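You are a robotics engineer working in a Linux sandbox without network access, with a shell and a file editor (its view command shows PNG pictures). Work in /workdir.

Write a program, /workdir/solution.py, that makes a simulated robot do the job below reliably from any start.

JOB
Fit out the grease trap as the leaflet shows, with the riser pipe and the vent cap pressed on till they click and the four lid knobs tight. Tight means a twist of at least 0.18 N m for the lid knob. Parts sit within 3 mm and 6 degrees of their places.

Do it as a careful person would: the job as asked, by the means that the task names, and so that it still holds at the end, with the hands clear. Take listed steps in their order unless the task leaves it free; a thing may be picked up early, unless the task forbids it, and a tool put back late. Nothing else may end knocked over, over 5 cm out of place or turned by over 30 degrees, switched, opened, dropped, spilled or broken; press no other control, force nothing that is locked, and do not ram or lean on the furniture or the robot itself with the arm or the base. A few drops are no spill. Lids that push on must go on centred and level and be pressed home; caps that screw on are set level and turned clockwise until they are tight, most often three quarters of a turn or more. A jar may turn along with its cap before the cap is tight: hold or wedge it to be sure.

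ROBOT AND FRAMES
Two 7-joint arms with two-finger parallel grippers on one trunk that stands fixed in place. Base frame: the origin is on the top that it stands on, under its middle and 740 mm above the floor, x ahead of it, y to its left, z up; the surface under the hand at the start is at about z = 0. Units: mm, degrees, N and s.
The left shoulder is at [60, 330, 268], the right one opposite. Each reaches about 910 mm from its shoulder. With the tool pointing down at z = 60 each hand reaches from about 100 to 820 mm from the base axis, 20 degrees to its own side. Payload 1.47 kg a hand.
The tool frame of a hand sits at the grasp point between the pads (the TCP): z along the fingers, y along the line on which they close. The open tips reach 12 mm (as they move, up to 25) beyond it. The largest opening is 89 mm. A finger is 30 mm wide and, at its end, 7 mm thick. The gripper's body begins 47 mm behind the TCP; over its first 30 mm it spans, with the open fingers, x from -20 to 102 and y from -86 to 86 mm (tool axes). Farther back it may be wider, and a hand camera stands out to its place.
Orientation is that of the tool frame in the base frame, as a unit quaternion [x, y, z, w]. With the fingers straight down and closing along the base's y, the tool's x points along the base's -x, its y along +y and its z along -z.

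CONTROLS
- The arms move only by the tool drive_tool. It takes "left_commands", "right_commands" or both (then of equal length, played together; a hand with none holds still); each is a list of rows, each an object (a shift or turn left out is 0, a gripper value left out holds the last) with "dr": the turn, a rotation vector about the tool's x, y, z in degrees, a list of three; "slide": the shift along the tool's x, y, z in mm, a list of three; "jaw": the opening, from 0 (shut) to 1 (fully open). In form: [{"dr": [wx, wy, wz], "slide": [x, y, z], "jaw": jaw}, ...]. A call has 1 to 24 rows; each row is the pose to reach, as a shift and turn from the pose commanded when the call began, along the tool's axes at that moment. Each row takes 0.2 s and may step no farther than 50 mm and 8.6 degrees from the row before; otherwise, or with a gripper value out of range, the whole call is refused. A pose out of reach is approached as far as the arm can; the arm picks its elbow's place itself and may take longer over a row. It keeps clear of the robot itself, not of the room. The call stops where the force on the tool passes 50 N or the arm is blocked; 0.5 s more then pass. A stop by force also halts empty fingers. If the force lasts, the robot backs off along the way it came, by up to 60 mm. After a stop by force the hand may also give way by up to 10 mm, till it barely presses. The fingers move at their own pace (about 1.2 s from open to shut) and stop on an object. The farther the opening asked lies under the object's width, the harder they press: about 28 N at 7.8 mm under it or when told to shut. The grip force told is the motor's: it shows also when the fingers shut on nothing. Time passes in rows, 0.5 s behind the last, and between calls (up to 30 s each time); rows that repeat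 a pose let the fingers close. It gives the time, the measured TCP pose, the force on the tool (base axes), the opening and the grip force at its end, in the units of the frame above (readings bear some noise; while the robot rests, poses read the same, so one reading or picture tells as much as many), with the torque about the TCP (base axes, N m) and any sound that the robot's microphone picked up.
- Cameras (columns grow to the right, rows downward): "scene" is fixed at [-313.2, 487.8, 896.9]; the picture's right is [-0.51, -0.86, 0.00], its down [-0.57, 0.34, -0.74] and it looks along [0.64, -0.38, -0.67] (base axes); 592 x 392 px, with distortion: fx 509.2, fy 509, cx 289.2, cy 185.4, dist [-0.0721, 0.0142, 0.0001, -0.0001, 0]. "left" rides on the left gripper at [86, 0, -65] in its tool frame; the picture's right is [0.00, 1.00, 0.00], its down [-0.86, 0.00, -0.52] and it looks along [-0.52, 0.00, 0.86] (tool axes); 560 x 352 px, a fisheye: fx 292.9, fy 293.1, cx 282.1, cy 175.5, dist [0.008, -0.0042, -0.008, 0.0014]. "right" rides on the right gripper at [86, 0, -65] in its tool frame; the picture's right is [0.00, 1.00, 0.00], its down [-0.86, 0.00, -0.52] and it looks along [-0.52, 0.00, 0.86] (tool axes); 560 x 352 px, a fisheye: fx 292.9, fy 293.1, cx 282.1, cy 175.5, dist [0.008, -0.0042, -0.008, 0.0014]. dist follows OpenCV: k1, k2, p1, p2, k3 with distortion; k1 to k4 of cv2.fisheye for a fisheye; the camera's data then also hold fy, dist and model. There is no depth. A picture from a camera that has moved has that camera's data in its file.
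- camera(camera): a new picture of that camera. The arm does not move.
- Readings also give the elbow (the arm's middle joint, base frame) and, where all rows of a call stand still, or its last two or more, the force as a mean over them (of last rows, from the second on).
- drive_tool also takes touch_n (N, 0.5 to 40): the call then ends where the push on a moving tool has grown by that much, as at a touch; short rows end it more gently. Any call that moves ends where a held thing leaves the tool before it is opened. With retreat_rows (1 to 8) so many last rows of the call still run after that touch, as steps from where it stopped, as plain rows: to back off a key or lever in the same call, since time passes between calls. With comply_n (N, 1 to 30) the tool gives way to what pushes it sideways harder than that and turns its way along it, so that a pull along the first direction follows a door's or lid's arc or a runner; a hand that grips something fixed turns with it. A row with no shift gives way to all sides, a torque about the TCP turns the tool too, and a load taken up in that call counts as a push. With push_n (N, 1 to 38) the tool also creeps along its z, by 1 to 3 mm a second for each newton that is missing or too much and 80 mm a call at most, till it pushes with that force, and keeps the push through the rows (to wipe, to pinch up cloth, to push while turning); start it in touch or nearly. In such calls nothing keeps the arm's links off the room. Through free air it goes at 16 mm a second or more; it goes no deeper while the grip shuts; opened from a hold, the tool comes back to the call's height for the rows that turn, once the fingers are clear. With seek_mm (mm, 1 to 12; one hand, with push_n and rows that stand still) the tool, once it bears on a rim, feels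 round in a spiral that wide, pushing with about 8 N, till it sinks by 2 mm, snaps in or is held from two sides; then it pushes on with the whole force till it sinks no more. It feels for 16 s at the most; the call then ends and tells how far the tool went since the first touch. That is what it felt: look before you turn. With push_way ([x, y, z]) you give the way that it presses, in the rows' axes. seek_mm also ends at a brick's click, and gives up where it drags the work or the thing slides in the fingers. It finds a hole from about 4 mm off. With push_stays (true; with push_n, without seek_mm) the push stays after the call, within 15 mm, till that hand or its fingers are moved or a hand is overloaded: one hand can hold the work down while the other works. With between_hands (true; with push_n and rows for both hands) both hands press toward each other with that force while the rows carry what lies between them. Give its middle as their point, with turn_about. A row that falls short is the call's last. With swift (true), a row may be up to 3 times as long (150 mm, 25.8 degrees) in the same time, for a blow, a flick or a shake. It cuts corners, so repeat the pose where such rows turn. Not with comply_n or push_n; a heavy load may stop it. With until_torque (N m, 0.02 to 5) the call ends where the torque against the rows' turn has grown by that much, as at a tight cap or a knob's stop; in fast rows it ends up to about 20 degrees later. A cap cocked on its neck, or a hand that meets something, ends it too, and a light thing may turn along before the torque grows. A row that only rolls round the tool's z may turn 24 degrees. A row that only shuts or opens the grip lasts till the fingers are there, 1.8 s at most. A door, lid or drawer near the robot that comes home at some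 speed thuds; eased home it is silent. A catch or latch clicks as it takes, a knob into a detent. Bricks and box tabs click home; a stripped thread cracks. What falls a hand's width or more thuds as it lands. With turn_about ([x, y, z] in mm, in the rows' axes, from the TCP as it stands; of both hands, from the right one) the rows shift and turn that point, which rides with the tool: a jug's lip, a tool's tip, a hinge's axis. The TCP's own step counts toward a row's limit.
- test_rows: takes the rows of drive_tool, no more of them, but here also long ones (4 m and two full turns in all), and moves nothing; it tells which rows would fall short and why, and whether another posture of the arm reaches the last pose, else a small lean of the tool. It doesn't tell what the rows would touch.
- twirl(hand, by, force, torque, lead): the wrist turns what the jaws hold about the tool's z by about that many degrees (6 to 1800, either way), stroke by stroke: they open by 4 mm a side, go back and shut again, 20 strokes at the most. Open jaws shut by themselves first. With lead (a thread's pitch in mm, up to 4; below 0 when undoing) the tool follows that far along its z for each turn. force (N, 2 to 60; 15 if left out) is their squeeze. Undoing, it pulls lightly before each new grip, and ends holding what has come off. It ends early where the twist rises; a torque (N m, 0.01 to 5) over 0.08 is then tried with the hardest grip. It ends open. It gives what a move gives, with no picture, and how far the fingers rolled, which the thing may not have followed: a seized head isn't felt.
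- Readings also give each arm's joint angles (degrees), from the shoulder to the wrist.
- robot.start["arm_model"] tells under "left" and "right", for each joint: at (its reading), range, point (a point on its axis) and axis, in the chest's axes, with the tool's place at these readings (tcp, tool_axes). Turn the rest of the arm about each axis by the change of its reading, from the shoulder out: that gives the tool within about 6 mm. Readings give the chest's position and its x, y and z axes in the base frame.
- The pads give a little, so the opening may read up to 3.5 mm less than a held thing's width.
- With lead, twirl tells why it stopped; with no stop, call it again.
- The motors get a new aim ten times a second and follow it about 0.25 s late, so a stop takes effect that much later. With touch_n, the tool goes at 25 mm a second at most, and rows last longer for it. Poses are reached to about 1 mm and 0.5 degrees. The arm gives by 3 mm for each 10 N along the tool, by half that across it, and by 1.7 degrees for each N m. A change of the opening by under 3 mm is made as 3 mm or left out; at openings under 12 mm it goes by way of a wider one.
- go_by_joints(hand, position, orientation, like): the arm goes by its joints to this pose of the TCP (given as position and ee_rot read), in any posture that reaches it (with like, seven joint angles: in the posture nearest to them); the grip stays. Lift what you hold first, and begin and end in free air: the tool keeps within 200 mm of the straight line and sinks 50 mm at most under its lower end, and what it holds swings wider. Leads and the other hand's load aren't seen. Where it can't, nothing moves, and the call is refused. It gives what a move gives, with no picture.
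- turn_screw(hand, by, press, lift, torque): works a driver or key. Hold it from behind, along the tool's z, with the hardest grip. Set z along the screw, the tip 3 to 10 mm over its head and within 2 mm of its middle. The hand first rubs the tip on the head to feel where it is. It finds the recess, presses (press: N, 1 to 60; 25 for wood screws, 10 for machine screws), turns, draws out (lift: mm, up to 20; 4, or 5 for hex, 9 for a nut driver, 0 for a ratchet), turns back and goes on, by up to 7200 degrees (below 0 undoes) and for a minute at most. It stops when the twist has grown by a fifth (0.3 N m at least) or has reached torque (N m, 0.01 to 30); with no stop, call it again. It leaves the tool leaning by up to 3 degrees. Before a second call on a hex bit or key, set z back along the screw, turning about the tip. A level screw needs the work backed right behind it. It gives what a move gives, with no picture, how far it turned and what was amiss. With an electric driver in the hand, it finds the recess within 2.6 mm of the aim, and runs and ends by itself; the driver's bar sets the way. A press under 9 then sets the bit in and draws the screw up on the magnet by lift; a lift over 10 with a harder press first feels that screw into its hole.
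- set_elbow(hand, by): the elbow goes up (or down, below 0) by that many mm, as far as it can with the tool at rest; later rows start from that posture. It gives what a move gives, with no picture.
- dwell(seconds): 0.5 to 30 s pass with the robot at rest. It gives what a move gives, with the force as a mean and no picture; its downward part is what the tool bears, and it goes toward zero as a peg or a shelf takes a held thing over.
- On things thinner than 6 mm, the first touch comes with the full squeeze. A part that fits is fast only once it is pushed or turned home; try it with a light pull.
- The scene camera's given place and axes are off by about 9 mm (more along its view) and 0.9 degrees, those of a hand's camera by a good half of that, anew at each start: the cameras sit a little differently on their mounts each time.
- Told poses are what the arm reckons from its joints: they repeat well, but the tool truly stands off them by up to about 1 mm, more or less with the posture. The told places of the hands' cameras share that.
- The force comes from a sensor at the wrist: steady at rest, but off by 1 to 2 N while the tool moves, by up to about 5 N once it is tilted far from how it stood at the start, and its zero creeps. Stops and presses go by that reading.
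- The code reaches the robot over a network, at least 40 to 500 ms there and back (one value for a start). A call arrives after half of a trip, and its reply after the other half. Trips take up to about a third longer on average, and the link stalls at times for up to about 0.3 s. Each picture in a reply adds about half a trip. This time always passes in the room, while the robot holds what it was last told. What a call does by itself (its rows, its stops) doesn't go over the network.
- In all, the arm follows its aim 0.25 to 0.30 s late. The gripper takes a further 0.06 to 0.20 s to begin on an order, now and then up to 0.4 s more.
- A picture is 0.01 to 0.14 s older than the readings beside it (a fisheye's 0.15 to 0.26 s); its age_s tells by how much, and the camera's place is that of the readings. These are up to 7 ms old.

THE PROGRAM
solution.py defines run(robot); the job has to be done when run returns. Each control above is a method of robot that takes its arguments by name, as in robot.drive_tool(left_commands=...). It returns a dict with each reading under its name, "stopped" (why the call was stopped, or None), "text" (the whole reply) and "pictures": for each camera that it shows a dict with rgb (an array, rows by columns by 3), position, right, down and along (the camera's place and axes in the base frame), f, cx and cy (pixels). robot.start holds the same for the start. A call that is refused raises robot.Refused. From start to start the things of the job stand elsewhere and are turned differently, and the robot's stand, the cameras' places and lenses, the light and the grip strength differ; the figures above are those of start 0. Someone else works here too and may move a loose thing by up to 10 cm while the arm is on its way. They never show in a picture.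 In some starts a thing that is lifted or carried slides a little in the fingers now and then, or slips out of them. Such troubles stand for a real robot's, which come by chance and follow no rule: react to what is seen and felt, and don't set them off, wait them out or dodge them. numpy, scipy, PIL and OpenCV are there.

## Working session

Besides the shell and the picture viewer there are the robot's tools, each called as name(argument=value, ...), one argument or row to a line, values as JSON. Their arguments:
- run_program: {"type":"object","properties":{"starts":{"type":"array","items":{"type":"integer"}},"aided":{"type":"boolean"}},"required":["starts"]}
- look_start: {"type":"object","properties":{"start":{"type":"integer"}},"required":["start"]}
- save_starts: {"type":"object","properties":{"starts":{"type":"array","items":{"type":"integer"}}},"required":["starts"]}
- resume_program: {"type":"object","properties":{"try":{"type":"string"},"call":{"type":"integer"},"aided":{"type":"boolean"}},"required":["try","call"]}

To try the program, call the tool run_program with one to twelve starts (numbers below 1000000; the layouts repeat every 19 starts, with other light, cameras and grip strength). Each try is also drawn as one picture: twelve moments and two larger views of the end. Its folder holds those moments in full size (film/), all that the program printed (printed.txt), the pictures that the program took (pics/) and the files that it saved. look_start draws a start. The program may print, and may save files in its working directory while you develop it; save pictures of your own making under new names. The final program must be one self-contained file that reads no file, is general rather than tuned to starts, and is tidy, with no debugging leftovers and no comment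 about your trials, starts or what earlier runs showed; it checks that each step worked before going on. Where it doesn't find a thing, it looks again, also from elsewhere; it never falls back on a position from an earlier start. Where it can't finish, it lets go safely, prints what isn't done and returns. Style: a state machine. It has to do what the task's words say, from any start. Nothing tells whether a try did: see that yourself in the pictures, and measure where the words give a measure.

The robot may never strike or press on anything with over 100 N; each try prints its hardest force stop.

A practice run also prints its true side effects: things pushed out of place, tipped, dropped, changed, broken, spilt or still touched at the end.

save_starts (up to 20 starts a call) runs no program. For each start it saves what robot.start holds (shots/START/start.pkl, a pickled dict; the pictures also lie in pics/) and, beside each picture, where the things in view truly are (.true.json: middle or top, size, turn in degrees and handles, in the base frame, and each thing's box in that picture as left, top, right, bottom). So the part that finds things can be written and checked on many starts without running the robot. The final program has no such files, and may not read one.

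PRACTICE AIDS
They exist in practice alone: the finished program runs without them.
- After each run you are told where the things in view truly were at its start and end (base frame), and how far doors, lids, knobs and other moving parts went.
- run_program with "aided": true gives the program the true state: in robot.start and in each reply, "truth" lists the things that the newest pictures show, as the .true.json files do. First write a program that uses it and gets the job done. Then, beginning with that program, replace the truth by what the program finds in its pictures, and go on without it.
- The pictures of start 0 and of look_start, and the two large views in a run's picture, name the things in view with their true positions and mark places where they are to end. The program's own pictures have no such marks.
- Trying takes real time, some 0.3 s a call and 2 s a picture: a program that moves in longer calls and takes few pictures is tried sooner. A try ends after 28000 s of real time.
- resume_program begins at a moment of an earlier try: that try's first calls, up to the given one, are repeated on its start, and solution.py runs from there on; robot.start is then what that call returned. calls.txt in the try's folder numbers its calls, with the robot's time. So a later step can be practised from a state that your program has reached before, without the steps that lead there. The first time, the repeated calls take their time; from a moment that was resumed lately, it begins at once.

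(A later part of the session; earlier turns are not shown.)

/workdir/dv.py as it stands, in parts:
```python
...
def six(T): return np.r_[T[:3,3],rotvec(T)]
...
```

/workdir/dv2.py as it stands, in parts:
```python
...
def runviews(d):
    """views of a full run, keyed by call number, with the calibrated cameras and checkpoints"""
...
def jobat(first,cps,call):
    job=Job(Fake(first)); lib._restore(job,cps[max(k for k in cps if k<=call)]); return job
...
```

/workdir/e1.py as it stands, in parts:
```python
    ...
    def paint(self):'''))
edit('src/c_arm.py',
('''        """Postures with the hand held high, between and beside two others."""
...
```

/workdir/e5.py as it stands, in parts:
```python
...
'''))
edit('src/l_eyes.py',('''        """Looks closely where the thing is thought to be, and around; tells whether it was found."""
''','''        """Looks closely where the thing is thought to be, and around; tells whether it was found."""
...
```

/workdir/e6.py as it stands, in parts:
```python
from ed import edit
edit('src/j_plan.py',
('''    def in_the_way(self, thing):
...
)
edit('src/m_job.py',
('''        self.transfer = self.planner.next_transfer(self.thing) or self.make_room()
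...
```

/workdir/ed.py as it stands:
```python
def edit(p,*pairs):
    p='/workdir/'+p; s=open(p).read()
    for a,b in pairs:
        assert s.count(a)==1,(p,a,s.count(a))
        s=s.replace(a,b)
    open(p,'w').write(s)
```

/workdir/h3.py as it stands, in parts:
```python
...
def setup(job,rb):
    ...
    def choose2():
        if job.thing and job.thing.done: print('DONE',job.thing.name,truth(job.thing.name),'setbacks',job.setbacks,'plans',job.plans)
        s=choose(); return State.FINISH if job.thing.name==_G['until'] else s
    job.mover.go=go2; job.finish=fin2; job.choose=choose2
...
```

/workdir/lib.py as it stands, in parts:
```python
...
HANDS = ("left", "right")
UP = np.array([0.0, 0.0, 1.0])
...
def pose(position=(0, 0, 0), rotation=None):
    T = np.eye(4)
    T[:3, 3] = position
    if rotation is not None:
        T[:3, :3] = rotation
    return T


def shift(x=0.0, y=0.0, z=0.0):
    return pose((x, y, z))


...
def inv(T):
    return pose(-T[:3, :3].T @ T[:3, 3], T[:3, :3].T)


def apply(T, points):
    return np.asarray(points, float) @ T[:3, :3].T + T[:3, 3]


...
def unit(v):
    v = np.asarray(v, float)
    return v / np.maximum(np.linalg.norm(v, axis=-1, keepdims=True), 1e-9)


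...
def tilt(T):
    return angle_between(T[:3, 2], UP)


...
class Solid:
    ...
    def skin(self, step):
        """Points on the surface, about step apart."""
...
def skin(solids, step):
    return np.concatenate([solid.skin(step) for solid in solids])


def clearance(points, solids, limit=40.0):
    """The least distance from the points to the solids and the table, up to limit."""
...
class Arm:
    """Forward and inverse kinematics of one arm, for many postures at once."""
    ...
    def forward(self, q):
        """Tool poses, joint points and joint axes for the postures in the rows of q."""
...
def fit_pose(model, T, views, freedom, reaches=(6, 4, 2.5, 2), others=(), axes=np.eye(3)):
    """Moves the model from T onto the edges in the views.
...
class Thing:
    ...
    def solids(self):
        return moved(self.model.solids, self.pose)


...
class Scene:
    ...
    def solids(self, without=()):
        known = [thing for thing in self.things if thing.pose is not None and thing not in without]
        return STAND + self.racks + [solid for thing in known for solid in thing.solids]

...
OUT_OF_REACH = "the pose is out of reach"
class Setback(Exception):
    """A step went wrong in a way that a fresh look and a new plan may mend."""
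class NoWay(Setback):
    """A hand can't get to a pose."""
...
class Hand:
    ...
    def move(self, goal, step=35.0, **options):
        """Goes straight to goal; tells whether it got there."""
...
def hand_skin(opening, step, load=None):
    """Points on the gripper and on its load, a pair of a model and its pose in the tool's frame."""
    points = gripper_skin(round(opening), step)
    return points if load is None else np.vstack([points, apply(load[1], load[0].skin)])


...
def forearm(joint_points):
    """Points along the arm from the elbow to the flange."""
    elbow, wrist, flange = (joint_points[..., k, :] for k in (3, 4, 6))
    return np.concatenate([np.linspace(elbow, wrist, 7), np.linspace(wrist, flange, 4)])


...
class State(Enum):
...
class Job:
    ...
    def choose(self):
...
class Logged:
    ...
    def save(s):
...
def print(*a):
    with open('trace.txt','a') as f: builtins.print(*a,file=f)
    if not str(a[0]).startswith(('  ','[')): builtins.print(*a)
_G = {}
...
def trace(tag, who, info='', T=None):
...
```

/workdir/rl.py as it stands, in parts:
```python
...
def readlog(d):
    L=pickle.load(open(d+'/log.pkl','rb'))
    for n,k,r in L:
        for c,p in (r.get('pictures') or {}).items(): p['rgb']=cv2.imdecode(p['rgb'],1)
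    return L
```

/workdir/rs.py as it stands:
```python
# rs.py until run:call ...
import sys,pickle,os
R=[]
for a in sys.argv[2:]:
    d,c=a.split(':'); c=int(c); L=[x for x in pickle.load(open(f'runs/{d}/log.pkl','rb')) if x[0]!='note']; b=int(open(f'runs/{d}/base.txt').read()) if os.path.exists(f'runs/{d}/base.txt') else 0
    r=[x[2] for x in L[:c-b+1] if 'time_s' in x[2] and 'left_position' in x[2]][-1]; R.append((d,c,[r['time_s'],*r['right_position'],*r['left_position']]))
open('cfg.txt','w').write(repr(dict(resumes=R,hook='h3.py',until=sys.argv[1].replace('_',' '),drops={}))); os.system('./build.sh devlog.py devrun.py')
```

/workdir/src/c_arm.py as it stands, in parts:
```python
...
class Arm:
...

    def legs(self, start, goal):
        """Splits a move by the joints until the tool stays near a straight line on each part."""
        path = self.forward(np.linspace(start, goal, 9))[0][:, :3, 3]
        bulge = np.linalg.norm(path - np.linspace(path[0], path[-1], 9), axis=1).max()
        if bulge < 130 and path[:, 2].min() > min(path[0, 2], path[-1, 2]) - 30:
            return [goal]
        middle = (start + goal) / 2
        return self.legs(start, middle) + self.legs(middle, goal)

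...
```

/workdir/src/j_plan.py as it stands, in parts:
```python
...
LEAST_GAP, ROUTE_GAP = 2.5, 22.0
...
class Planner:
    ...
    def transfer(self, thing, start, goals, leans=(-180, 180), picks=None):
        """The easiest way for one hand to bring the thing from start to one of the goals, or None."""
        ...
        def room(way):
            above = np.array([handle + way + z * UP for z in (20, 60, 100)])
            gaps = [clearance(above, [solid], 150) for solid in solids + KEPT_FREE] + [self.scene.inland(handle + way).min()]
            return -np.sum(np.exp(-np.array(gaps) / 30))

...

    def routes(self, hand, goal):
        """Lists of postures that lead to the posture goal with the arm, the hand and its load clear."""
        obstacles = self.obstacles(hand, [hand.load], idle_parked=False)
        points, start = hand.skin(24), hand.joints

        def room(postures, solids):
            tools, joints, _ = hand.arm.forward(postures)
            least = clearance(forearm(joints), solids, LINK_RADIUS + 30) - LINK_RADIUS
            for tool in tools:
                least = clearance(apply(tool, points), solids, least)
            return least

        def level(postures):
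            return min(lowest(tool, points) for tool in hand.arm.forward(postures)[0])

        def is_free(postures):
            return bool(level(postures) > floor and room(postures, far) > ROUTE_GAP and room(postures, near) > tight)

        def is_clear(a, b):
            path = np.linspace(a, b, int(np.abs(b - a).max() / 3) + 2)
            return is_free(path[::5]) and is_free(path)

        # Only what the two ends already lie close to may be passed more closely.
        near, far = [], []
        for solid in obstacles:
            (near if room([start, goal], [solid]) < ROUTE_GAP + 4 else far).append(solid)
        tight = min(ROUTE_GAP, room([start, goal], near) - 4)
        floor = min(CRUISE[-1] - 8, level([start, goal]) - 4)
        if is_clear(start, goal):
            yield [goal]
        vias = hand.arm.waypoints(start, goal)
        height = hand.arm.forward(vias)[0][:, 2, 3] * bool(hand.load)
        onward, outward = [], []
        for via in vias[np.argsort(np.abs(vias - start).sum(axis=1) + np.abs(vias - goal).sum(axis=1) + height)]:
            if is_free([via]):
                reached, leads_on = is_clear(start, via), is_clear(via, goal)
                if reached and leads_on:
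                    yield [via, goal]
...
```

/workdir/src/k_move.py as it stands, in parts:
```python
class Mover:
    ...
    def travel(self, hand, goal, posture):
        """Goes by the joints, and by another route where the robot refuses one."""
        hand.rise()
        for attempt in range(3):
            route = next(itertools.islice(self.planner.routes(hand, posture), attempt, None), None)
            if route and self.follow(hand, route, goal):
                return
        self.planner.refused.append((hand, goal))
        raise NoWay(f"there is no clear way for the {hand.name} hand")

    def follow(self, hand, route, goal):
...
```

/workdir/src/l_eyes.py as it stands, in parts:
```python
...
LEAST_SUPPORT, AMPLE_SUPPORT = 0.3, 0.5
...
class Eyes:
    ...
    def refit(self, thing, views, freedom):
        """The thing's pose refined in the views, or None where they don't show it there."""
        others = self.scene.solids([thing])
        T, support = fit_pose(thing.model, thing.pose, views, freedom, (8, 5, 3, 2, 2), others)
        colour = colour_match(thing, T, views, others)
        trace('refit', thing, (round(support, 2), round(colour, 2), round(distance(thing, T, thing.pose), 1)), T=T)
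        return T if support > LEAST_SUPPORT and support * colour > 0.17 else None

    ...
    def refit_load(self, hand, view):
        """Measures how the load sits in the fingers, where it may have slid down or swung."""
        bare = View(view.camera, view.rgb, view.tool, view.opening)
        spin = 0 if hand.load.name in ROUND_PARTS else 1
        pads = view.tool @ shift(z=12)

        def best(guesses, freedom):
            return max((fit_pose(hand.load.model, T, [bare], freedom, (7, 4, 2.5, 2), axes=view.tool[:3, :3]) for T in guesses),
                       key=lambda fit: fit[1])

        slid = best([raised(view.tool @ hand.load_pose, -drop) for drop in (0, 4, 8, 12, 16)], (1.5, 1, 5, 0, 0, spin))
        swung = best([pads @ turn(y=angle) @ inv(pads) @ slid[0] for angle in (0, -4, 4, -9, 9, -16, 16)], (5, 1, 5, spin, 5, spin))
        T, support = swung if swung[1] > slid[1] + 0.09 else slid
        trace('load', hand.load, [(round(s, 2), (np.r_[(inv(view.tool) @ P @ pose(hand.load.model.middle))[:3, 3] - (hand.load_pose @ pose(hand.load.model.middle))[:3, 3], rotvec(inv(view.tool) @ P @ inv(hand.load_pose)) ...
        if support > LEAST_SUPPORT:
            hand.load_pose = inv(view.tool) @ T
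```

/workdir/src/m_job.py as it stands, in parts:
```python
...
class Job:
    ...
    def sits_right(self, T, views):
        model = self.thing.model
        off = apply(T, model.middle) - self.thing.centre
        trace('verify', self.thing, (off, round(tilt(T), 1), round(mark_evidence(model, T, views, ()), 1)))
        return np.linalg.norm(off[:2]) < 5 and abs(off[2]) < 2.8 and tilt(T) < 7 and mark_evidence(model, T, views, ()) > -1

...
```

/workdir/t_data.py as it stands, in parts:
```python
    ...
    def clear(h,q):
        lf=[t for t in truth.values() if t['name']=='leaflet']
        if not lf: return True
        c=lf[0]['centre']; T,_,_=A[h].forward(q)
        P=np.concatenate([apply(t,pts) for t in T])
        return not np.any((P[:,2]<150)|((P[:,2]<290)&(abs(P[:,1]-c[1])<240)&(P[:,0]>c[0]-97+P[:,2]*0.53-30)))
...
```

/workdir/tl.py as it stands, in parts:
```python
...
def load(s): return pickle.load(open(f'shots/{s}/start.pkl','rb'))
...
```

View /workdir/v.png

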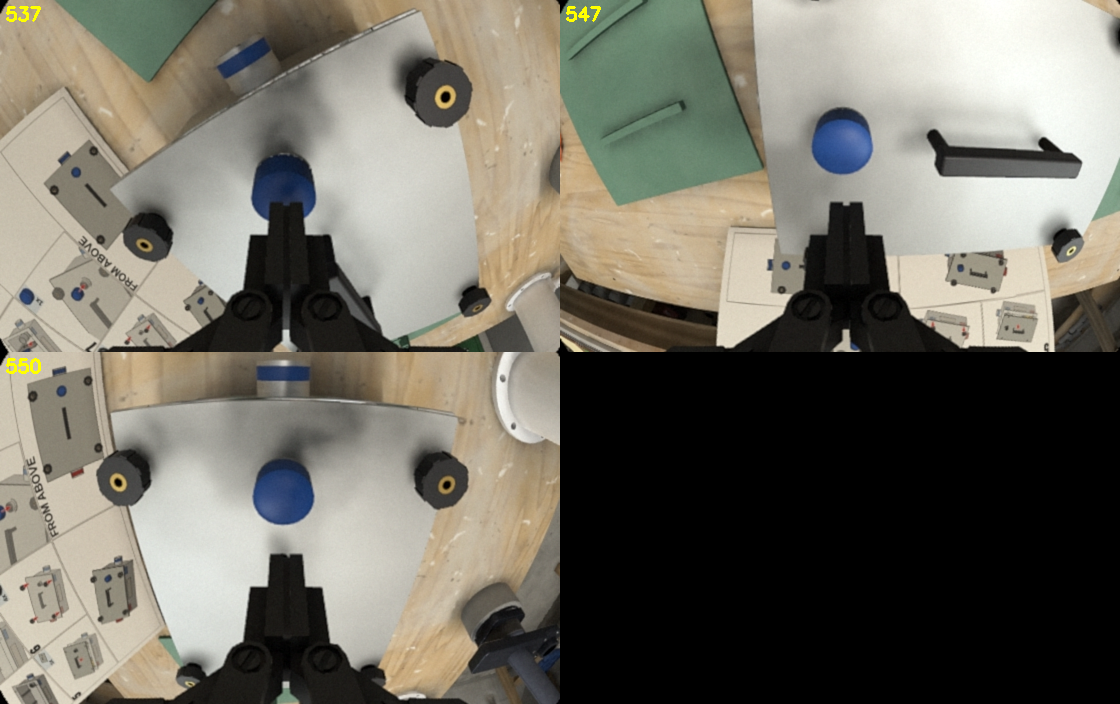

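```bash
cd /workdir; cat devlog.py | head -40; cat > t60.py <<'EOF'
from dv2 import *
import glob,collections
for d in sorted(glob.glob('runs/042_*')+glob.glob('runs/036_*')):
    L=readlog(d); c=collections.Counter()
    for n,k,r in L:
        if isinstance(r,dict) and (r.get('refused') or r.get('error')): c[str(r.get('refused') or r.get('error'))[:200]]+=1
    if c: print(d,dict(c))
EOF
python3 t60.py; grep -h "refused" runs/042_start1{16,18,30}/trace.txt | cut -c1-160; grep -n -i "refus" runs/042_start122/calls.txt | head -5 | cut -c1-300
```

```text
import pickle as _pickle
class Logged:
    def __init__(s,robot):
        s._r=robot; s.start=robot.start; s.Refused=robot.Refused; s._log=[('start',{},robot.start)]
    def __getattr__(s,name):
        f=getattr(s._r,name)
        def call(**kw):
            try: r=f(**kw)
            except s._r.Refused as e:
                s._log.append((name,kw,{'refused':str(e)})); raise
            s._log.append((name,kw,r)); return r
        return call
    def note(s,tag,**kw): s._log.append(('note',dict(tag=tag,**kw),{}))
    def save(s):
        out=[]
        for n,k,r in s._log:
            r=dict(r)
            if r.get('pictures'):
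                r['pictures']={c:dict(p,rgb=cv2.imencode('.png',p['rgb'])[1]) for c,p in r['pictures'].items()}
            out.append((n,k,r))
        _pickle.dump(out,open('log.pkl','wb'))
runs/036_start102 {'it found no way there; nothing moved': 3}
runs/036_start110 {'it found no way there; nothing moved': 7}
runs/036_start113 {'it found no way there; nothing moved': 1}
runs/036_start99 {'it found no way there; nothing moved': 5}
runs/042_start116 {'it found no way there; nothing moved': 5}
runs/042_start118 {'it found no way there; nothing moved': 3}
runs/042_start122 {'it found no way there; nothing moved': 9}
runs/042_start125 {'it found no way there; nothing moved': 1}
runs/042_start130 {'it found no way there; nothing moved': 3}
   138 refused right (array([ 94.,  29., -26.,  87.,  -4., 109., 157.]), array([ 87.,   7.,   0., 113., -32.,  93., -40.])) 
   140 refused right (array([ 92.,   5., -20., 114., -11., 103., 107.]), array([ 87.,   7.,   0., 113., -32.,  93., -40.])) 
   569 refused left (array([73., 35.,  8., 66., -6., 80., 43.]), array([ 77.,  35.,   0.,  71.,   0.,  73., -43.])) 
   571 refused left (array([54., 31.,  5., 68., -3., 80.,  0.]), array([ 77.,  35.,   0.,  71.,   0.,  73., -43.])) 
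   573 refused left (array([ 64.,  29.,   4.,  70.,  -3.,  80., -21.]), array([ 77.,  35.,   0.,  71.,   0.,  73., -43.])) 
   540 refused left (array([  55.,   38.,    2.,   62.,   -1.,   80., -103.]), array([ 76.,  35.,   0.,  75.,   0.,  71., -44.])) 
   542 refused left (array([ 66.,  32.,   1.,  68.,  -1.,  79., -73.]), array([ 76.,  35.,   0.,  75.,   0.,  71., -44.])) 
   544 refused left (array([ 70.,  30.,   1.,  71.,  -1.,  79., -59.]), array([ 76.,  35.,   0.,  75.,   0.,  71., -44.])) 
   456 refused left (array([ 54.,  34.,   5.,  67.,  -3.,  80., -18.]), array([ 77.,  36.,   0.,  69.,  -0.,  75., -43.])) 
   458 refused left (array([ 70.,  32.,   3.,  68.,  -2.,  80., -36.]), array([ 77.,  36.,   0.,  69.,  -0.,  75., -43.])) 
   460 refused left (array([ 71.,  30.,   5.,  68.,  -3.,  82., -39.]), array([ 77.,  36.,   0.,  69.,  -0.,  75., -43.])) 
```

```bash
cd /workdir; cat > t61.py <<'EOF'
from dv2 import *
import glob
def segdist(P,a,b):
    t=np.clip((P-a)@(b-a)/((b-a)@(b-a)),0,1); return np.linalg.norm(P-a-t[...,None]*(b-a),axis=-1).min()
rows=[]
for d in sorted(glob.glob('runs/042_*')+glob.glob('runs/036_*')):
    L=[x for x in pickle.load(open(d+'/log.pkl','rb')) if x[0]!='note']; arms={h:Arm(L[0][2],h) for h in HANDS}; last=L[0][2]
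    for i,(n,k,r) in enumerate(L):
        if n=='go_by_joints':
            h=k['hand']; o='left' if h=='right' else 'right'; q0=np.array(last[h+'_joint angles']); ref='refused' in r; q1=np.array(k['like'] if ref else r[h+'_joint angles'])
            T,J,_=arms[h].forward(np.linspace(q0,q1,14)); pts=hand_skin(last[h+'_opening'],24); H=np.array([apply(t,pts) for t in T]); s=arms[h].shoulder
            own=segdist(H,s*(1,1,0)+150*UP,s*(1,1,0)+400*UP); up=min(segdist(H[j],J[j,0],J[j,3]) for j in range(14))
            F=forearm(J); so=arms[o].shoulder; oth=segdist(H,so*(1,1,0)+150*UP,so*(1,1,0)+400*UP); oF=segdist(F,so*(1,1,0)+150*UP,so*(1,1,0)+400*UP)
            post=segdist(np.concatenate([H.reshape(-1,3)]),np.array([-42,0,0.]),np.array([-42,0,900.])); postF=segdist(F,np.array([-42,0,0.]),np.array([-42,0,900.]))
            rows.append((ref,own,up,oth,oF,post,postF,max(q0[3],q1[3]),int(d[-3:].strip('t')),i))
        if 'left_position' in r: last=r
rows=np.array(rows); np.save('t61.npy',rows); print(len(rows))
print('ref own up other otherF post postF elbow'); print(rows[rows[:,0]>0].round().astype(int))
ok=rows[rows[:,0]==0]
for c in range(1,7): print(c,np.sort(ok[:,c])[[0,1,2,4,8,16,32,64]].round())
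print(np.sort(ok[:,7])[::-1][[0,1,2,4,8,16,32,64]])
EOF
OMP_NUM_THREADS=1 python3 t61.py
```

```text
3427
ref own up other otherF post postF elbow
[[  1 601 365 311 357 475 267  69 102 104]
 [  1 204 211 131 191  61 123 138 102 341]
 [  1 204 211 234 327 100 142 140 102 343]
 [  1 106 101 393 485 121 138 155 110 280]
 [  1 106 101 393 470 121 126 155 110 282]
 [  1  84  88 510 460 270 115 152 110 283]
 [  1 122 144 637 486 397 155 150 110 467]
 [  1  91  93 313 412  53 132 152 110 702]
 [  1  91  93 368 476  64 149 152 110 704]
 [  1  91  93 437 534  96 193 152 110 706]
 [  1 201 184 142 198  67 143 146 113 121]
 [  1 500 280 657 638 604 451  75  99 113]
 [  1 479 280 636 638 573 445  82  99 114]
 [  1 581 374  76 143 318 179  71  99 563]
 [  1 575 374  75 144 316 179  71  99 565]
 [  1 559 372  99 157 318 179  71  99 567]
 [  1 338 267 126 212 150 120 113 116 138]
 [  1 279 264 131 235 150 120 114 116 140]
 [  1 573 374  73 142 313 177  71 116 569]
 [  1 561 374  94 152 313 177  71 116 571]
 [  1 550 374  94 152 313 177  71 116 573]
 [  1 572 374  97 161 313 182  75 118 540]
 [  1 557 374  97 161 313 182  75 118 542]
 [  1 552 374  97 161 313 182  75 118 544]
 [  1 138 139 352 464 135 260 148 122 458]
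 [  1 137 138 356 471 130 265 147 122 460]
 [  1  85  91 385 471 130 265 167 122 461]
 [  1 132 135 330 438 137 268 150 122 496]
 [  1 128 129 367 476 132 267 160 122 497]
 [  1 128 129 388 476 150 268 160 122 498]
 [  1 140 141 314 397 140 247 147 122 534]
 [  1  98 105 397 462 141 258 154 122 535]
 [  1  98 105 398 462 144 260 154 122 536]
 [  1 216 202 193 271 114 212 146 125  70]
 [  1 566 374  97 154 317 178  69 130 456]
 [  1 564 374  97 154 317 178  69 130 458]
 [  1 559 373  97 154 307 178  69 130 460]]
1 [ 69.  69.  69.  72.  72.  89. 103. 114.]
2 [ 82.  88.  88.  90.  93. 100. 103. 116.]
3 [69. 69. 69. 70. 76. 77. 80. 91.]
4 [139. 139. 139. 140. 141. 144. 154. 163.]
5 [31. 41. 41. 42. 45. 47. 54. 64.]
6 [ 81.  81.  81.  82.  83.  85. 100. 112.]
[167.7 167.6 167.6 167.6 167.5 167.1 166.3 165.3]
```

```bash
cd /workdir; cat > t62.py <<'EOF'
from dv2 import *
import glob
rows=[];D=[];U=[]
A=np.arange(-140,141,35)
for d in sorted(glob.glob('runs/042_*')+glob.glob('runs/036_*')):
    L=[x for x in pickle.load(open(d+'/log.pkl','rb')) if x[0]!='note']; arms={h:Arm(L[0][2],h) for h in HANDS}; last=L[0][2]
    for i,(n,k,r) in enumerate(L):
        if n=='go_by_joints':
            h=k['hand']; q0=np.array(last[h+'_joint angles']); ref='refused' in r; q1=np.array(k['like'] if ref else r[h+'_joint angles'])
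            if max(q0[3],q1[3])>125:
                T,J,X=arms[h].forward(np.linspace(q0,q1,14)); pts=hand_skin(last[h+'_opening'],24); H=np.array([apply(t,pts) for t in T])
                D.append([[np.linalg.norm(H-(J[:,1]+a*X[:,1]+s*unit(J[:,3]-J[:,1]))[:,None],axis=-1).min() for a in A] for s in (0,80,160)])
                rows.append((ref,int(d[-3:].strip('t')),i,h=='left'))
        if 'left_position' in r: last=r
rows=np.array(rows); D=np.array(D); ref=rows[:,0]>0
for s in range(3):
    print('along',s); print(np.c_[rows[ref,1:],D[ref,s]].round().astype(int))
    for side in (0,1): print('ok',side,np.sort(D[~ref&(rows[:,3]==side),s],axis=0)[[0,3,12]].round().astype(int).tolist())
EOF
OMP_NUM_THREADS=1 python3 t62.py | head -22
```

```text
along 0
[[102 341   0 302 277 254 231 212 197 186 182 185]
 [102 343   0 302 277 254 231 212 197 186 182 185]
 [110 280   1  21  37  64  88 118 149 182 215 249]
 [110 282   1  22  37  64  88 118 149 182 215 249]
 [110 283   1   4   9  26  56  88 122 156 191 225]
 [110 467   0 190 179 164 151 144 130 117 112 117]
 [110 702   0 213 181 150 120  93  68  49  45  51]
 [110 704   0 213 181 150 120  93  68  49  45  51]
 [110 706   0 213 181 150 120  93  68  49  45  51]
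 [113 121   0 237 225 216 209 207 205 204 209 212]
 [122 458   1  70  81  97 115 139 168 198 230 253]
 [122 460   1  74  86  95 113 138 166 196 228 253]
 [122 461   1  44  39  51  70  91 110 135 165 196]
 [122 496   1  67  79  92 110 135 163 194 226 259]
 [122 497   1  67  72  83 104 129 154 177 203 231]
 [122 498   1  67  72  83 104 129 154 177 203 231]
 [122 534   1  72  82 102 119 141 166 193 219 247]
 [122 535   1  72  81  93  96 105 119 139 158 180]
 [122 536   1  72  81  93  96 105 119 139 158 180]
 [125  70   0 269 250 234 223 217 216 221 231 238]]
ok 0 [[76, 76, 68, 76, 82, 74, 63, 60, 45], [98, 89, 110, 112, 97, 98, 90, 82, 59], [137, 128, 134, 134, 120, 105, 103, 103, 101]]
```

```bash
cd /workdir; sed -i 's/^for s in range(3):/for s in range(1):/; s/    print(.along.,s); print(np.c_.*//' t62.py; sed -i 's/\[\[0,3,12\]\]/[[0,1,2,3,6,12]]/' t62.py; OMP_NUM_THREADS=1 python3 t62.py
```

```text
ok 0 [[76, 76, 68, 76, 82, 74, 63, 60, 45], [76, 77, 68, 76, 92, 74, 63, 66, 54], [98, 89, 97, 88, 95, 87, 81, 66, 55], [98, 89, 110, 112, 97, 98, 90, 82, 59], [115, 116, 116, 119, 109, 102, 99, 83, 65], [137, 128, 134, 134, 120, 105, 103, 103, 101]]
ok 1 [[55, 55, 61, 74, 88, 92, 95, 95, 85], [63, 71, 69, 74, 88, 93, 100, 95, 85], [63, 78, 69, 80, 90, 93, 100, 95, 85], [64, 78, 85, 85, 90, 94, 101, 95, 85], [64, 79, 92, 90, 93, 98, 110, 110, 103], [68, 80, 96, 93, 103, 104, 111, 114, 124]]
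```

```bash
cd /workdir; cat > e7.py <<'EOF'
from ed import edit
edit('src/c_arm.py',('''    def legs(self, start, goal):''','''    def from_housing(self, postures, points):
        """How near points on the hand come to the arm's own shoulder housing, which stands out to one side."""
        tools, joints, axes = self.forward(postures)
        housings = joints[:, 1] - 105 * self.side * axes[:, 1]
        return min(np.linalg.norm(apply(tool, points) - housing, axis=1).min() for tool, housing in zip(tools, housings))

    def legs(self, start, goal):'''))
edit('src/j_plan.py',('''    def routes(self, hand, goal):
        """Lists of postures that lead to the posture goal with the arm, the hand and its load clear."""''',
'''    def routes(self, hand, goal, berth=0.0):
        """Lists of postures that lead to the posture goal with all clear, and the hand berth mm from the shoulder."""'''),
('''            return bool(level(postures) > floor and room(postures, far) > ROUTE_GAP and room(postures, near) > tight)''',
'''            return bool(level(postures) > floor and (berth <= 0 or hand.arm.from_housing(postures, points) > berth)
                        and room(postures, far) > ROUTE_GAP and room(postures, near) > tight)'''),
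('''        if is_clear(start, goal):
            yield [goal]''','''        berth = min(berth, hand.arm.from_housing([start, goal], points) - 4)
        if is_clear(start, goal):
            yield [goal]'''))
edit('src/k_move.py',('''        for attempt in range(3):
            route = next(itertools.islice(self.planner.routes(hand, posture), attempt, None), None)
''','''        for berth, rank in ((0, 0), (110, 0), (110, 1), (0, 1), (0, 2)):
            route = next(itertools.islice(self.planner.routes(hand, posture, berth), rank, None), None)
'''))
edit('src/l_eyes.py',('''        return T if support > LEAST_SUPPORT and support * colour > 0.17 else None''',
'''        least = LEAST_SUPPORT * (0.6 if thing.colour == "black" else 1)     # black on black shows few edges
        return T if support > least and support * colour > 0.17 else None'''),
('''        pads = view.tool @ shift(z=12)

        def best(guesses, freedom):
            return max((fit_pose(hand.load.model, T, [bare], freedom, (7, 4, 2.5, 2), axes=view.tool[:3, :3]) for T in guesses),
''','''        pads, others = view.tool @ shift(z=12), self.scene.solids([hand.load])

        def best(guesses, freedom):
            return max((fit_pose(hand.load.model, T, [bare], freedom, (7, 4, 2.5, 2), others, view.tool[:3, :3]) for T in guesses),
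'''))
edit('src/m_job.py',('abs(off[2]) < 2.8 and tilt(T) < 7','-5 < off[2] < 2.8 and tilt(T) < 7'))
EOF
python3 e7.py; sh mklib.sh
cat > t63.py <<'EOF'
from dv2 import *
V,cps,R,first=runviews('runs/042_start122')
for call in (457,495,533):
    job=jobat(first,cps,call); P=job.planner; h=job.transfer.hand; pts=h.skin(24)
    for b in (0,110):
        t0=time.time(); rs=list(itertools.islice(P.routes(h,job.transfer.place.posture,b),2))
        for r in rs: print(call,b,h.joints.round(),np.round(r[:-1]).tolist(),round(h.arm.from_housing(np.vstack([np.linspace(a,c,14) for a,c in zip([h.joints,*r],r)]),pts)),round(h.arm.from_housing([h.joints,r[-1]],pts)),'%.1fs'%(time.time()-t0))
V,cps,R,first=runviews('runs/042_start126')
job=jobat(first,cps,178); h=job.transfer.hand; lib._G['robot']=None
for k in (181,185,189):
    v=V[k]; v.opening=12; p=h.load_pose; job.eyes.refit_load(h,v); print(k,six(inv(p)@h.load_pose).round(1))
EOF
OMP_NUM_THREADS=1 python3 t63.py
```

```text
457 0 [  18.  -26.   28.  148.   30.  106. -163.] [] 81 81 0.1s
457 0 [  18.  -26.   28.  148.   30.  106. -163.] [[23.0, -29.0, 21.0, 147.0, 29.0, 106.0, -114.0]] 79 81 0.1s
457 110 [  18.  -26.   28.  148.   30.  106. -163.] [] 81 81 0.1s
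457 110 [  18.  -26.   28.  148.   30.  106. -163.] [[23.0, -29.0, 21.0, 147.0, 29.0, 106.0, -114.0]] 79 81 0.1s
495 0 [  17.  -28.   26.  150.   33.  106. -160.] [] 79 79 0.1s
495 0 [  17.  -28.   26.  150.   33.  106. -160.] [[39.0, -36.0, 6.0, 160.0, 28.0, 89.0, -12.0]] 72 79 0.1s
495 110 [  17.  -28.   26.  150.   33.  106. -160.] [] 79 79 0.2s
495 110 [  17.  -28.   26.  150.   33.  106. -160.] [[44.0, -28.0, 19.0, 147.0, 31.0, 105.0, -111.0]] 79 79 0.2s
533 0 [  18.  -25.   28.  147.   30.  106. -163.] [] 82 82 0.1s
533 0 [  18.  -25.   28.  147.   30.  106. -163.] [[50.0, -30.0, 7.0, 154.0, -5.0, 94.0, -59.0]] 81 82 0.1s
533 110 [  18.  -25.   28.  147.   30.  106. -163.] [] 82 82 0.1s
533 110 [  18.  -25.   28.  147.   30.  106. -163.] [[50.0, -30.0, 7.0, 154.0, -5.0, 94.0, -59.0]] 81 82 0.1s
181 [-0.5  0.2 -5.5  0.   0.  -0.2]
185 [-0.2 -0.1  0.2  0.  -0.   0.1]
189 [-0.  -1.  -2.2  0.   0.  -0.3]
```

```bash
cd /workdir; python3 q1.py 042_start122 572 574 | cut -c1-150; cat > t64.py <<'EOF'
from dv2 import *
import glob
rows=[];D=[]
A=np.arange(-140,36,35); Z=(-100,-50,0,50,100)
for d in sorted(glob.glob('runs/042_*')+glob.glob('runs/036_*')):
    L=[x for x in pickle.load(open(d+'/log.pkl','rb')) if x[0]!='note']; arms={h:Arm(L[0][2],h) for h in HANDS}; last=L[0][2]
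    for i,(n,k,r) in enumerate(L):
        if n=='go_by_joints':
            h=k['hand']; q0=np.array(last[h+'_joint angles']); ref='refused' in r; q1=np.array(k['like'] if ref else r[h+'_joint angles'])
            if max(q0[3],q1[3])>125:
                T,J,X=arms[h].forward(np.linspace(q0,q1,24)); C=(T@np.array([90,0,-80,1]))[:,:3]
                D.append([[np.linalg.norm(C-(J[:,1]+a*arms[h].side*X[:,1]+z*UP),axis=-1).min() for a in A] for z in Z])
                rows.append((ref,int(d[-3:].strip('t')),i,h=='left'))
        if 'left_position' in r: last=r
rows=np.array(rows); D=np.array(D); ref=(rows[:,0]>0); r122=ref&(rows[:,1]==122)
for s,z in enumerate(Z):
    print(z,'refused122 max',D[r122,s].max(axis=0).round(),'accepted below that',(D[~ref,s]<D[r122,s].max(axis=0)).sum(axis=0))
EOF
OMP_NUM_THREADS=1 python3 t64.py
```

```text
572 drive_tool left {'rows': (5, {'slide': [121.9, 0.9, -96.3], 'dr': [0.0, 0.0, 0.0]})} t 1335.4 [78.0, 142.3, 214.9] [18.0, -26.0, 28.0, 148.0, 31.0
573 go_by_joints left {'to': [276.0, 144.0, 215.0]} t 1339.8 [276.7, 143.7, 214.4] [26.0, -7.0, 0.0, 128.0, 16.0, 93.0, 22.0] F [-0.7, 1.1, -0.2] op 2
574 dwell right {'seconds': 0.5} t 1340.9 [57.4, -836.1, 438.9] [-146.0, 14.0, 55.0, 75.0, 12.0, 95.0, -2.0] F [-0.6, -0.2, -0.4] op 46.4 
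[(144, 'snap'), (280, 'thud'), (844, 'snap')]
-100 refused122 max [220. 234. 253. 275. 299. 310.] accepted below that [ 64  80 180 328 507 608]
-50 refused122 max [186. 203. 224. 248. 275. 303.] accepted below that [ 39  56  98 261 466 708]
0 refused122 max [161. 180. 204. 230. 259. 289.] accepted below that [ 28  41  73 192 405 656]
50 refused122 max [149. 169. 194. 222. 251. 282.] accepted below that [ 26  32  61 129 348 584]
100 refused122 max [153. 173. 198. 225. 254. 284.] accepted below that [ 26  31  51  99 299 522]
```

```bash
cd /workdir; cp src_bak_1930/c_arm.py src_bak_1930/k_move.py src/; cat > e7.py <<'EOF'
from ed import edit
edit('src/j_plan.py',('''    def routes(self, hand, goal, berth=0.0):
        """Lists of postures that lead to the posture goal with all clear, and the hand berth mm from the shoulder."""''',
'''    def has_room(self, hand, way):
        """Whether the hand and its load can go straight along way."""
        points, obstacles = apply(hand.aim, hand.skin(16)), self.obstacles(hand, [hand.load], idle_parked=False)
        swept = points + np.linspace(0, 1, 9)[:, None, None] * way
        return clearance(swept, obstacles) > np.clip(clearance(points, obstacles) - 4, 5, ROUTE_GAP)

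    def routes(self, hand, goal):
        """Lists of postures that lead to the posture goal with the arm, the hand and its load clear."""'''),
('''            return bool(level(postures) > floor and (berth <= 0 or hand.arm.from_housing(postures, points) > berth)
                        and room(postures, far) > ROUTE_GAP and room(postures, near) > tight)''',
'''            return bool(level(postures) > floor and room(postures, far) > ROUTE_GAP and room(postures, near) > tight)'''),
('''        berth = min(berth, hand.arm.from_housing([start, goal], points) - 4)
''',''))
edit('src/k_move.py',('''        for attempt in range(3):
            route = next(itertools.islice(self.planner.routes(hand, posture), attempt, None), None)
            if route and self.follow(hand, route, goal):
                return
        self.planner.refused.append((hand, goal))
        raise NoWay(f"there is no clear way for the {hand.name} hand")
''','''        tried = 0
        for _ in range(4):
            route = next(itertools.islice(self.planner.routes(hand, posture), tried, None), None)
            if route and self.follow(hand, route, goal):
                return
            tried = 0 if self.unfold(hand) else tried + 1
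        self.planner.refused.append((hand, goal))
        raise NoWay(f"there is no clear way for the {hand.name} hand")

    def unfold(self, hand):
        """Takes a hand that is drawn in close to the robot straight ahead into the open; tells whether it did."""
        way = np.array([150.0, 0, 0])
        if hand.joints[3] < 135 or hand.tool[0, 3] > 220 or not self.planner.has_room(hand, way):
            return False
        hand.move(pose(way) @ hand.aim, 25)
        trace('unfolded', hand, (hand.stopped, hand.joints.round()))
        hand.arrival = hand.tool
        if hand.stopped not in ("", OUT_OF_REACH):
            raise Setback(f"the {hand.name} hand was stopped on its way: {hand.stopped}")
        return True
'''))
EOF
python3 e7.py; sh mklib.sh
cat > t63.py <<'EOF'
from dv2 import *
V,cps,R,first=runviews('runs/042_start122')
for call in (457,495,533):
    job=jobat(first,cps,call); P=job.planner; h=job.transfer.hand; print(P.has_room(h,np.array([150.,0,0])))
EOF
OMP_NUM_THREADS=1 python3 t63.py; python3 rs.py cap 042_start122:457; sed -i "s/'until': 'cap'/'until': 'cap', 'one': 1/" cfg.txt
python3 - <<'EOF'
from ed import edit
edit('h3.py',("s=choose(); return State.FINISH if job.thing.name==_G['until'] else s","one=_G.get('one') and job.thing and job.thing.done; s=choose(); return State.FINISH if one or job.thing.name==_G['until'] else s"))
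EOF
python3 rs.py outlet_baffle 036_start112:198; cp cfg.txt cfg112.txt; python3 rs.py cap 042_start122:457 036_start112:198; sed -i "s/'until': 'cap'/'until': 'cap', 'one': 1/" cfg.txt; cat cfg.txt
```

```text
True
True
True
{'resumes': [('042_start122', 457, [1037.4, 57.6, -836.6, 438.2, 77.2, 145.3, 215.1]), ('036_start112', 198, [439.7, 57.8, -837.1, 438.3, 261.8, -31.0, 285.1])], 'hook': 'h3.py', 'until': 'cap', 'one': 1, 'drops': {}}
```

resume_program(
  try="042_start122",
  call=457,
)

```text
start 122: the program ran to its end; ended at 1314 s after 71 calls; force stops 0; side effects: none; picture: runs/043_start122/film.png
truly, at the start (base frame, mm): grease trap tank middle [335.0, -160.0, 67.0], turned -90.0 degrees; inlet baffle middle [397.0, 245.0, 59.0], turned -78.0 degrees; outlet baffle middle [407.0, 196.0, 57.0], turned -78.0 degrees; strainer basket middle [460.0, 112.0, 59.0], turned -175.0 degrees; trap lid middle [328.0, -492.0, 38.0], turned 4.0 degrees; riser pipe middle [327.0, 38.0, 27.0], turned -46.0 degrees; lid knob middle [434.0, 366.0, 10.0], turned 58.0 degrees; lid knob middle [16.0, 128.0, 10.0], turned -112.0 degrees; lid knob middle [259.0, 218.0, 18.0], turned 103.0 degrees; lid knob middle [339.0, 317.0, 10.0], turned -110.0 degrees; vent cap middle [332.0, 116.0, 18.0], turned 7.0 degrees; leaflet middle [612.0, -161.0, 133.0], turned -88.0 degrees; trap parts board middle [355.0, 150.0, 17.0], turned -78.0 degrees
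truly, at the end (base frame, mm): grease trap tank middle [335.0, -160.0, 67.0], turned -90.0 degrees; trap lid middle [335.0, -161.0, 138.0], turned -90.0 degrees; lid knob middle [434.0, 366.0, 10.0], turned 58.0 degrees; lid knob middle [420.0, -260.0, 131.0], turned 120.0 degrees; lid knob middle [259.0, 218.0, 18.0], turned 103.0 degrees; lid knob middle [339.0, 317.0, 10.0], turned -110.0 degrees; vent cap middle [332.0, 116.0, 18.0], turned 7.0 degrees
truly, parts that move: tile snapper lever turns from 0 (shut) to 55 (open) degrees: -0 at the start, -0 to -0 on the way, -0 at the end; snapper wheel stem slides from 0 (shut) to 4 (open) mm: -0 at the start, -0 to -0 on the way, -0 at the end; snapper scoring carriage slides from 0 (shut) to 270 (open) mm: 0 at the start, 0 to 0 on the way, 0 at the end
DONE knob [] setbacks 3 plans 6
GAVE UP knob []
DONE knob [] setbacks 0 plans 0
GAVE UP knob []
DONE knob [] setbacks 0 plans 0
GAVE UP knob []
DONE knob [] setbacks 0 plans 0
Not done: cap
```

resume_program(
  try="036_start112",
  call=198,
)

```text
start 112: the program ran to its end; ended at 655 s after 97 calls; force stops 0; side effects: none; picture: runs/044_start112/film.png
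truly, at the start (base frame, mm): grease trap tank middle [287.0, -54.0, 67.0], turned -8.0 degrees; inlet baffle middle [397.0, 345.0, 59.0], turned -78.0 degrees; outlet baffle middle [407.0, 296.0, 57.0], turned -78.0 degrees; strainer basket middle [431.0, 209.0, 59.0], turned -78.0 degrees; trap lid middle [369.0, -355.0, 38.0], turned -173.0 degrees; riser pipe middle [501.0, 451.0, 19.0], turned -158.0 degrees; lid knob middle [336.0, 164.0, 18.0], turned -19.0 degrees; lid knob middle [261.0, 356.0, 18.0], turned 72.0 degrees; lid knob middle [121.0, 116.0, 10.0], turned -26.0 degrees; lid knob middle [258.0, 303.0, 18.0], turned -70.0 degrees; vent cap middle [297.0, 247.0, 18.0], turned -78.0 degrees; leaflet middle [603.0, -60.0, 133.0], turned -90.0 degrees; trap parts board middle [356.0, 250.0, 17.0], turned -78.0 degrees; trap lid board middle [328.0, -335.0, 9.0], turned -85.0 degrees
truly, at the end (base frame, mm): grease trap tank middle [287.0, -54.0, 67.0], turned -8.0 degrees; inlet baffle middle [242.0, -48.0, 62.0], turned 172.0 degrees; outlet baffle middle [407.0, 296.0, 57.0], turned -78.0 degrees; strainer basket middle [431.0, 209.0, 59.0], turned -78.0 degrees; trap lid middle [369.0, -355.0, 38.0], turned -173.0 degrees; riser pipe middle [376.0, -65.0, 80.0], turned 67.0 degrees; lid knob middle [336.0, 164.0, 18.0], turned -19.0 degrees; lid knob middle [261.0, 356.0, 18.0], turned 72.0 degrees; lid knob middle [121.0, 116.0, 10.0], turned -26.0 degrees; lid knob middle [258.0, 303.0, 18.0], turned -70.0 degrees; vent cap middle [297.0, 247.0, 18.0], turned -78.0 degrees
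truly, parts that move: tile snapper lever turns from 0 (shut) to 55 (open) degrees: -0 at the start, -0 to -0 on the way, -0 at the end
DONE inlet baffle [] setbacks 2 plans 4
GAVE UP outlet baffle []
DONE outlet baffle [] setbacks 0 plans 0
GAVE UP basket []
DONE basket [] setbacks 0 plans 0
GAVE UP lid []
DONE lid [] setbacks 0 plans 0
GAVE UP knob []
DONE knob [] setbacks 0 plans 0
GAVE UP knob []
DONE knob [] setbacks 0 plans 0
GAVE UP knob []
DONE knob [] setbacks 0 plans 0
GAVE UP knob []
DONE knob [] setbacks 0 plans 0
Not done: cap
```

```bash
cd /workdir; for d in runs/043_* runs/044_*; do echo == $d; grep -vE "refit tank|twirl|twist" $d/trace.txt | cut -c1-170; done
```

```text
== runs/043_start122
[457 t1037 cpu1] SET_DOWN knob
   458 refused left (array([  18.,  -26.,   28.,  148.,   30.,  106., -163.]), array([ 40., -25.,   0., 145.,  23.,  90.,  34.])) 
   459 unfolded left ('', array([  11.,    0.,   22.,  125.,   14.,  105., -165.])) 
   460 refused left (array([  11.,    0.,   22.,  125.,   14.,  105., -165.]), array([ 40., -25.,   0., 145.,  23.,  90.,  34.])) 
   462 refused left (array([  39.,  -24.,   16.,  150.,   17.,   99., -115.]), array([ 40., -25.,   0., 145.,  23.,  90.,  34.])) 
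   463 unfolded left ('', array([  30.,   -2.,    8.,  131.,    1.,   98., -124.])) 
   466 load knob [(0.38, [0.3, 1.5, 0.3, -0.0, 0.0, -0.0]), (0.53, [0.5, 1.8, 0.1, -0.0, -0.0, -0.0])] at [136.4 118.6 204.1] t89.9
   468 set down left -3.3 
[471 t1064 cpu1] LOCATE knob
   477 inspect knob [(0.5, 0.66), (0.39, 0.67)] at [136.  123.9  13.5] t90.0
[477 t1073 cpu2] PLAN knob
   plan knob right lean 90 w 27 cost 14.2 (1.2 3.5) op 46 38 seat+0 [ 419. -261.  125.] tilt 0
[477 t1073 cpu13] PICK knob
   486 refit knob (0.52, 1.0, 1.8) at [136.8 122.4  13.8] t91.3
   489 gripped right 26.0 
[491 t1114 cpu14] INSERT knob
   495 load knob [(0.48, [0.4, 0.6, 2.7, -0.0, 0.0, 0.0]), (0.54, [1.1, 0.7, 2.0, -0.0, -4.7, -0.0])] at [ 418.5 -258.2  290. ] t0.0
   499 load knob [(0.59, [3.9, 0.0, -2.9, -0.0, 0.0, 0.0]), (0.63, [0.2, 0.3, -0.4, -0.0, -5.0, -0.0])] at [ 419.2 -263.5  152.3] t0.0
   501 inserted right ((1.4), array([-0.2, -0.3,  0.4])) 
[504 t1134 cpu14] SCREW knob
   510 refit closed tank (0.71, 1.0, 1.7) at [ 335.9 -160.4   67. ] t0.0
   510 refit knob (0.68, 0.87, 3.8) at [ 420.  -260.   134.7] t0.0
   510 refit knob (0.68, 0.86, 1.0) at [ 419.9 -260.1  134.9] t0.0
[520 t1294 cpu14] VERIFY knob
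   526 refit closed tank (0.56, 1.0, 0.7) at [ 335.6 -160.6   67. ] t0.0
   526 refit knob (0.54, 0.88, 1.4) at [ 419.4 -260.2  131.1] t2.5
   526 verify knob (array([-0.97,  0.6 ,  0.12]), 2.5, 0.0) 
[526 t1307 cpu15] CHOOSE knob
DONE knob [] setbacks 3 plans 6
[526 t1307 cpu15] FINISH knob
GAVE UP knob []
[526 t1307 cpu15] CHOOSE knob
DONE knob [] setbacks 0 plans 0
[526 t1307 cpu15] FINISH knob
GAVE UP knob []
[526 t1307 cpu15] CHOOSE knob
DONE knob [] setbacks 0 plans 0
[526 t1307 cpu15] FINISH knob
GAVE UP knob []
[526 t1307 cpu15] CHOOSE knob
DONE knob [] setbacks 0 plans 0
[526 t1307 cpu15] FINISH cap
Not done: cap
== runs/044_start112
[198 t440 cpu1] LOCATE inlet baffle
   208 inspect inlet baffle [(0.0, 0.14), (0.0, 0.15), (0.0, 0.16), (0.23, 0.35), (0.25, 0.49), (0.0, 0.1), (0.01, 0.13)] at [264.  -56.2  15.3] t87.2
   208 refit knob (0.72, 0.8, 0.2) at [120.7 116.1  10. ] t0.0
   214 inspect inlet baffle [(0.29, 0.48), (0.34, 0.48), (0.29, 0.48)] at [263.2 -57.1  14.1] t85.2
[214 t473 cpu12] PLAN inlet baffle
[214 t473 cpu16] DRAG inlet baffle
   214 drag left (array([302.37, -65.28,  49.02]), 0, array([-8.42, 20.33,  0.  ])) 
   220 dragged left (array([295.4, -48.7,  40.6]), array([ 1.7, -2.8,  8.1]), '') 
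[223 t501 cpu16] LOCATE inlet baffle
   233 inspect inlet baffle [(0.3, 0.53), (0.0, 0.18), (0.0, 0.19), (0.3, 0.43), (0.3, 0.53), (0.08, 0.22), (0.0, 0.2)] at [254.7 -36.9  15.3] t87.2
   233 refit knob (0.75, 0.95, 0.9) at [119.7 116.6  10. ] t0.0
   239 inspect inlet baffle [(0.28, 0.47)] at [254.7 -36.8  15.3] t87.2
[239 t534 cpu26] PLAN inlet baffle
   plan inlet baffle left lean -110 w 54 cost 21.9 (5.3 2.6) op 73 65 spot [592. 297.   2.] tilt 87
[239 t534 cpu28] PICK inlet baffle
   244 refit inlet baffle (0.67, 0.76, 0.6) at [254.3 -36.5  15.3] t87.2
   247 gripped left 55.9 
[249 t558 cpu28] SET_DOWN inlet baffle
   253 load inlet baffle [(0.76, [-0.4, 0.0, 0.9, -0.0, 0.0, 0.2]), (0.84, [0.5, 0.2, -1.1, 0.3, -2.6, 0.3])] at [591.5 347.8 187.7] t87.3
   255 set down left -0.5 
[258 t579 cpu28] LOCATE inlet baffle
   264 inspect inlet baffle [(0.42, 0.48), (0.06, 0.15), (0.03, 0.1), (0.29, 0.48), (0.3, 0.42), (0.29, 0.48)] at [592.1 349.1   4. ] t87.2
[264 t588 cpu33] PLAN inlet baffle
   plan inlet baffle left lean -52 w 54 cost 18.7 (3.2 6.3) op 73 65 seat+0 [241. -47.  13.] tilt 0
[264 t588 cpu33] PICK inlet baffle
   269 refit inlet baffle (0.53, 0.99, 0.7) at [592.7 349.1   4. ] t87.2
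   272 gripped left 55.9 
[274 t614 cpu33] INSERT inlet baffle
   278 load inlet baffle [(0.51, [-0.5, 0.5, -0.3, -0.0, 0.0, -0.1]), (0.62, [0.5, -0.0, -0.8, 0.1, 0.8, 0.1])] at [241.6 -47.2 237. ] t0.9
   282 load inlet baffle [(0.67, [-0.7, 0.5, 0.7, -0.0, 0.0, -0.2]), (0.67, [-0.6, 0.5, 0.6, -0.1, 0.0, -0.2])] at [242.6 -46.7 180.2] t0.1
   284 inserted left ((-0.7), array([0.5, 0. , 0.7])) 
[287 t637 cpu34] VERIFY inlet baffle
   293 refit inlet baffle (0.59, 0.95, 1.9) at [241.6 -47.2  61.6] t1.0
   293 verify inlet baffle (array([-0.88,  0.12, -0.69]), 1.0, 0.0) 
[293 t649 cpu35] CHOOSE inlet baffle
DONE inlet baffle [] setbacks 2 plans 4
[293 t649 cpu35] FINISH outlet baffle
GAVE UP outlet baffle []
[293 t649 cpu35] CHOOSE outlet baffle
DONE outlet baffle [] setbacks 0 plans 0
[293 t649 cpu35] FINISH basket
GAVE UP basket []
[293 t649 cpu35] CHOOSE basket
DONE basket [] setbacks 0 plans 0
[293 t649 cpu35] FINISH lid
GAVE UP lid []
[293 t649 cpu35] CHOOSE lid
DONE lid [] setbacks 0 plans 0
[293 t649 cpu35] FINISH knob
GAVE UP knob []
[293 t649 cpu35] CHOOSE knob
DONE knob [] setbacks 0 plans 0
[293 t649 cpu35] FINISH knob
GAVE UP knob []
[293 t649 cpu35] CHOOSE knob
DONE knob [] setbacks 0 plans 0
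[293 t649 cpu35] FINISH knob
GAVE UP knob []
[293 t649 cpu35] CHOOSE knob
DONE knob [] setbacks 0 plans 0
[293 t649 cpu35] FINISH knob
GAVE UP knob []
[293 t649 cpu35] CHOOSE knob
DONE knob [] setbacks 0 plans 0
[293 t649 cpu35] FINISH cap
Not done: cap
```

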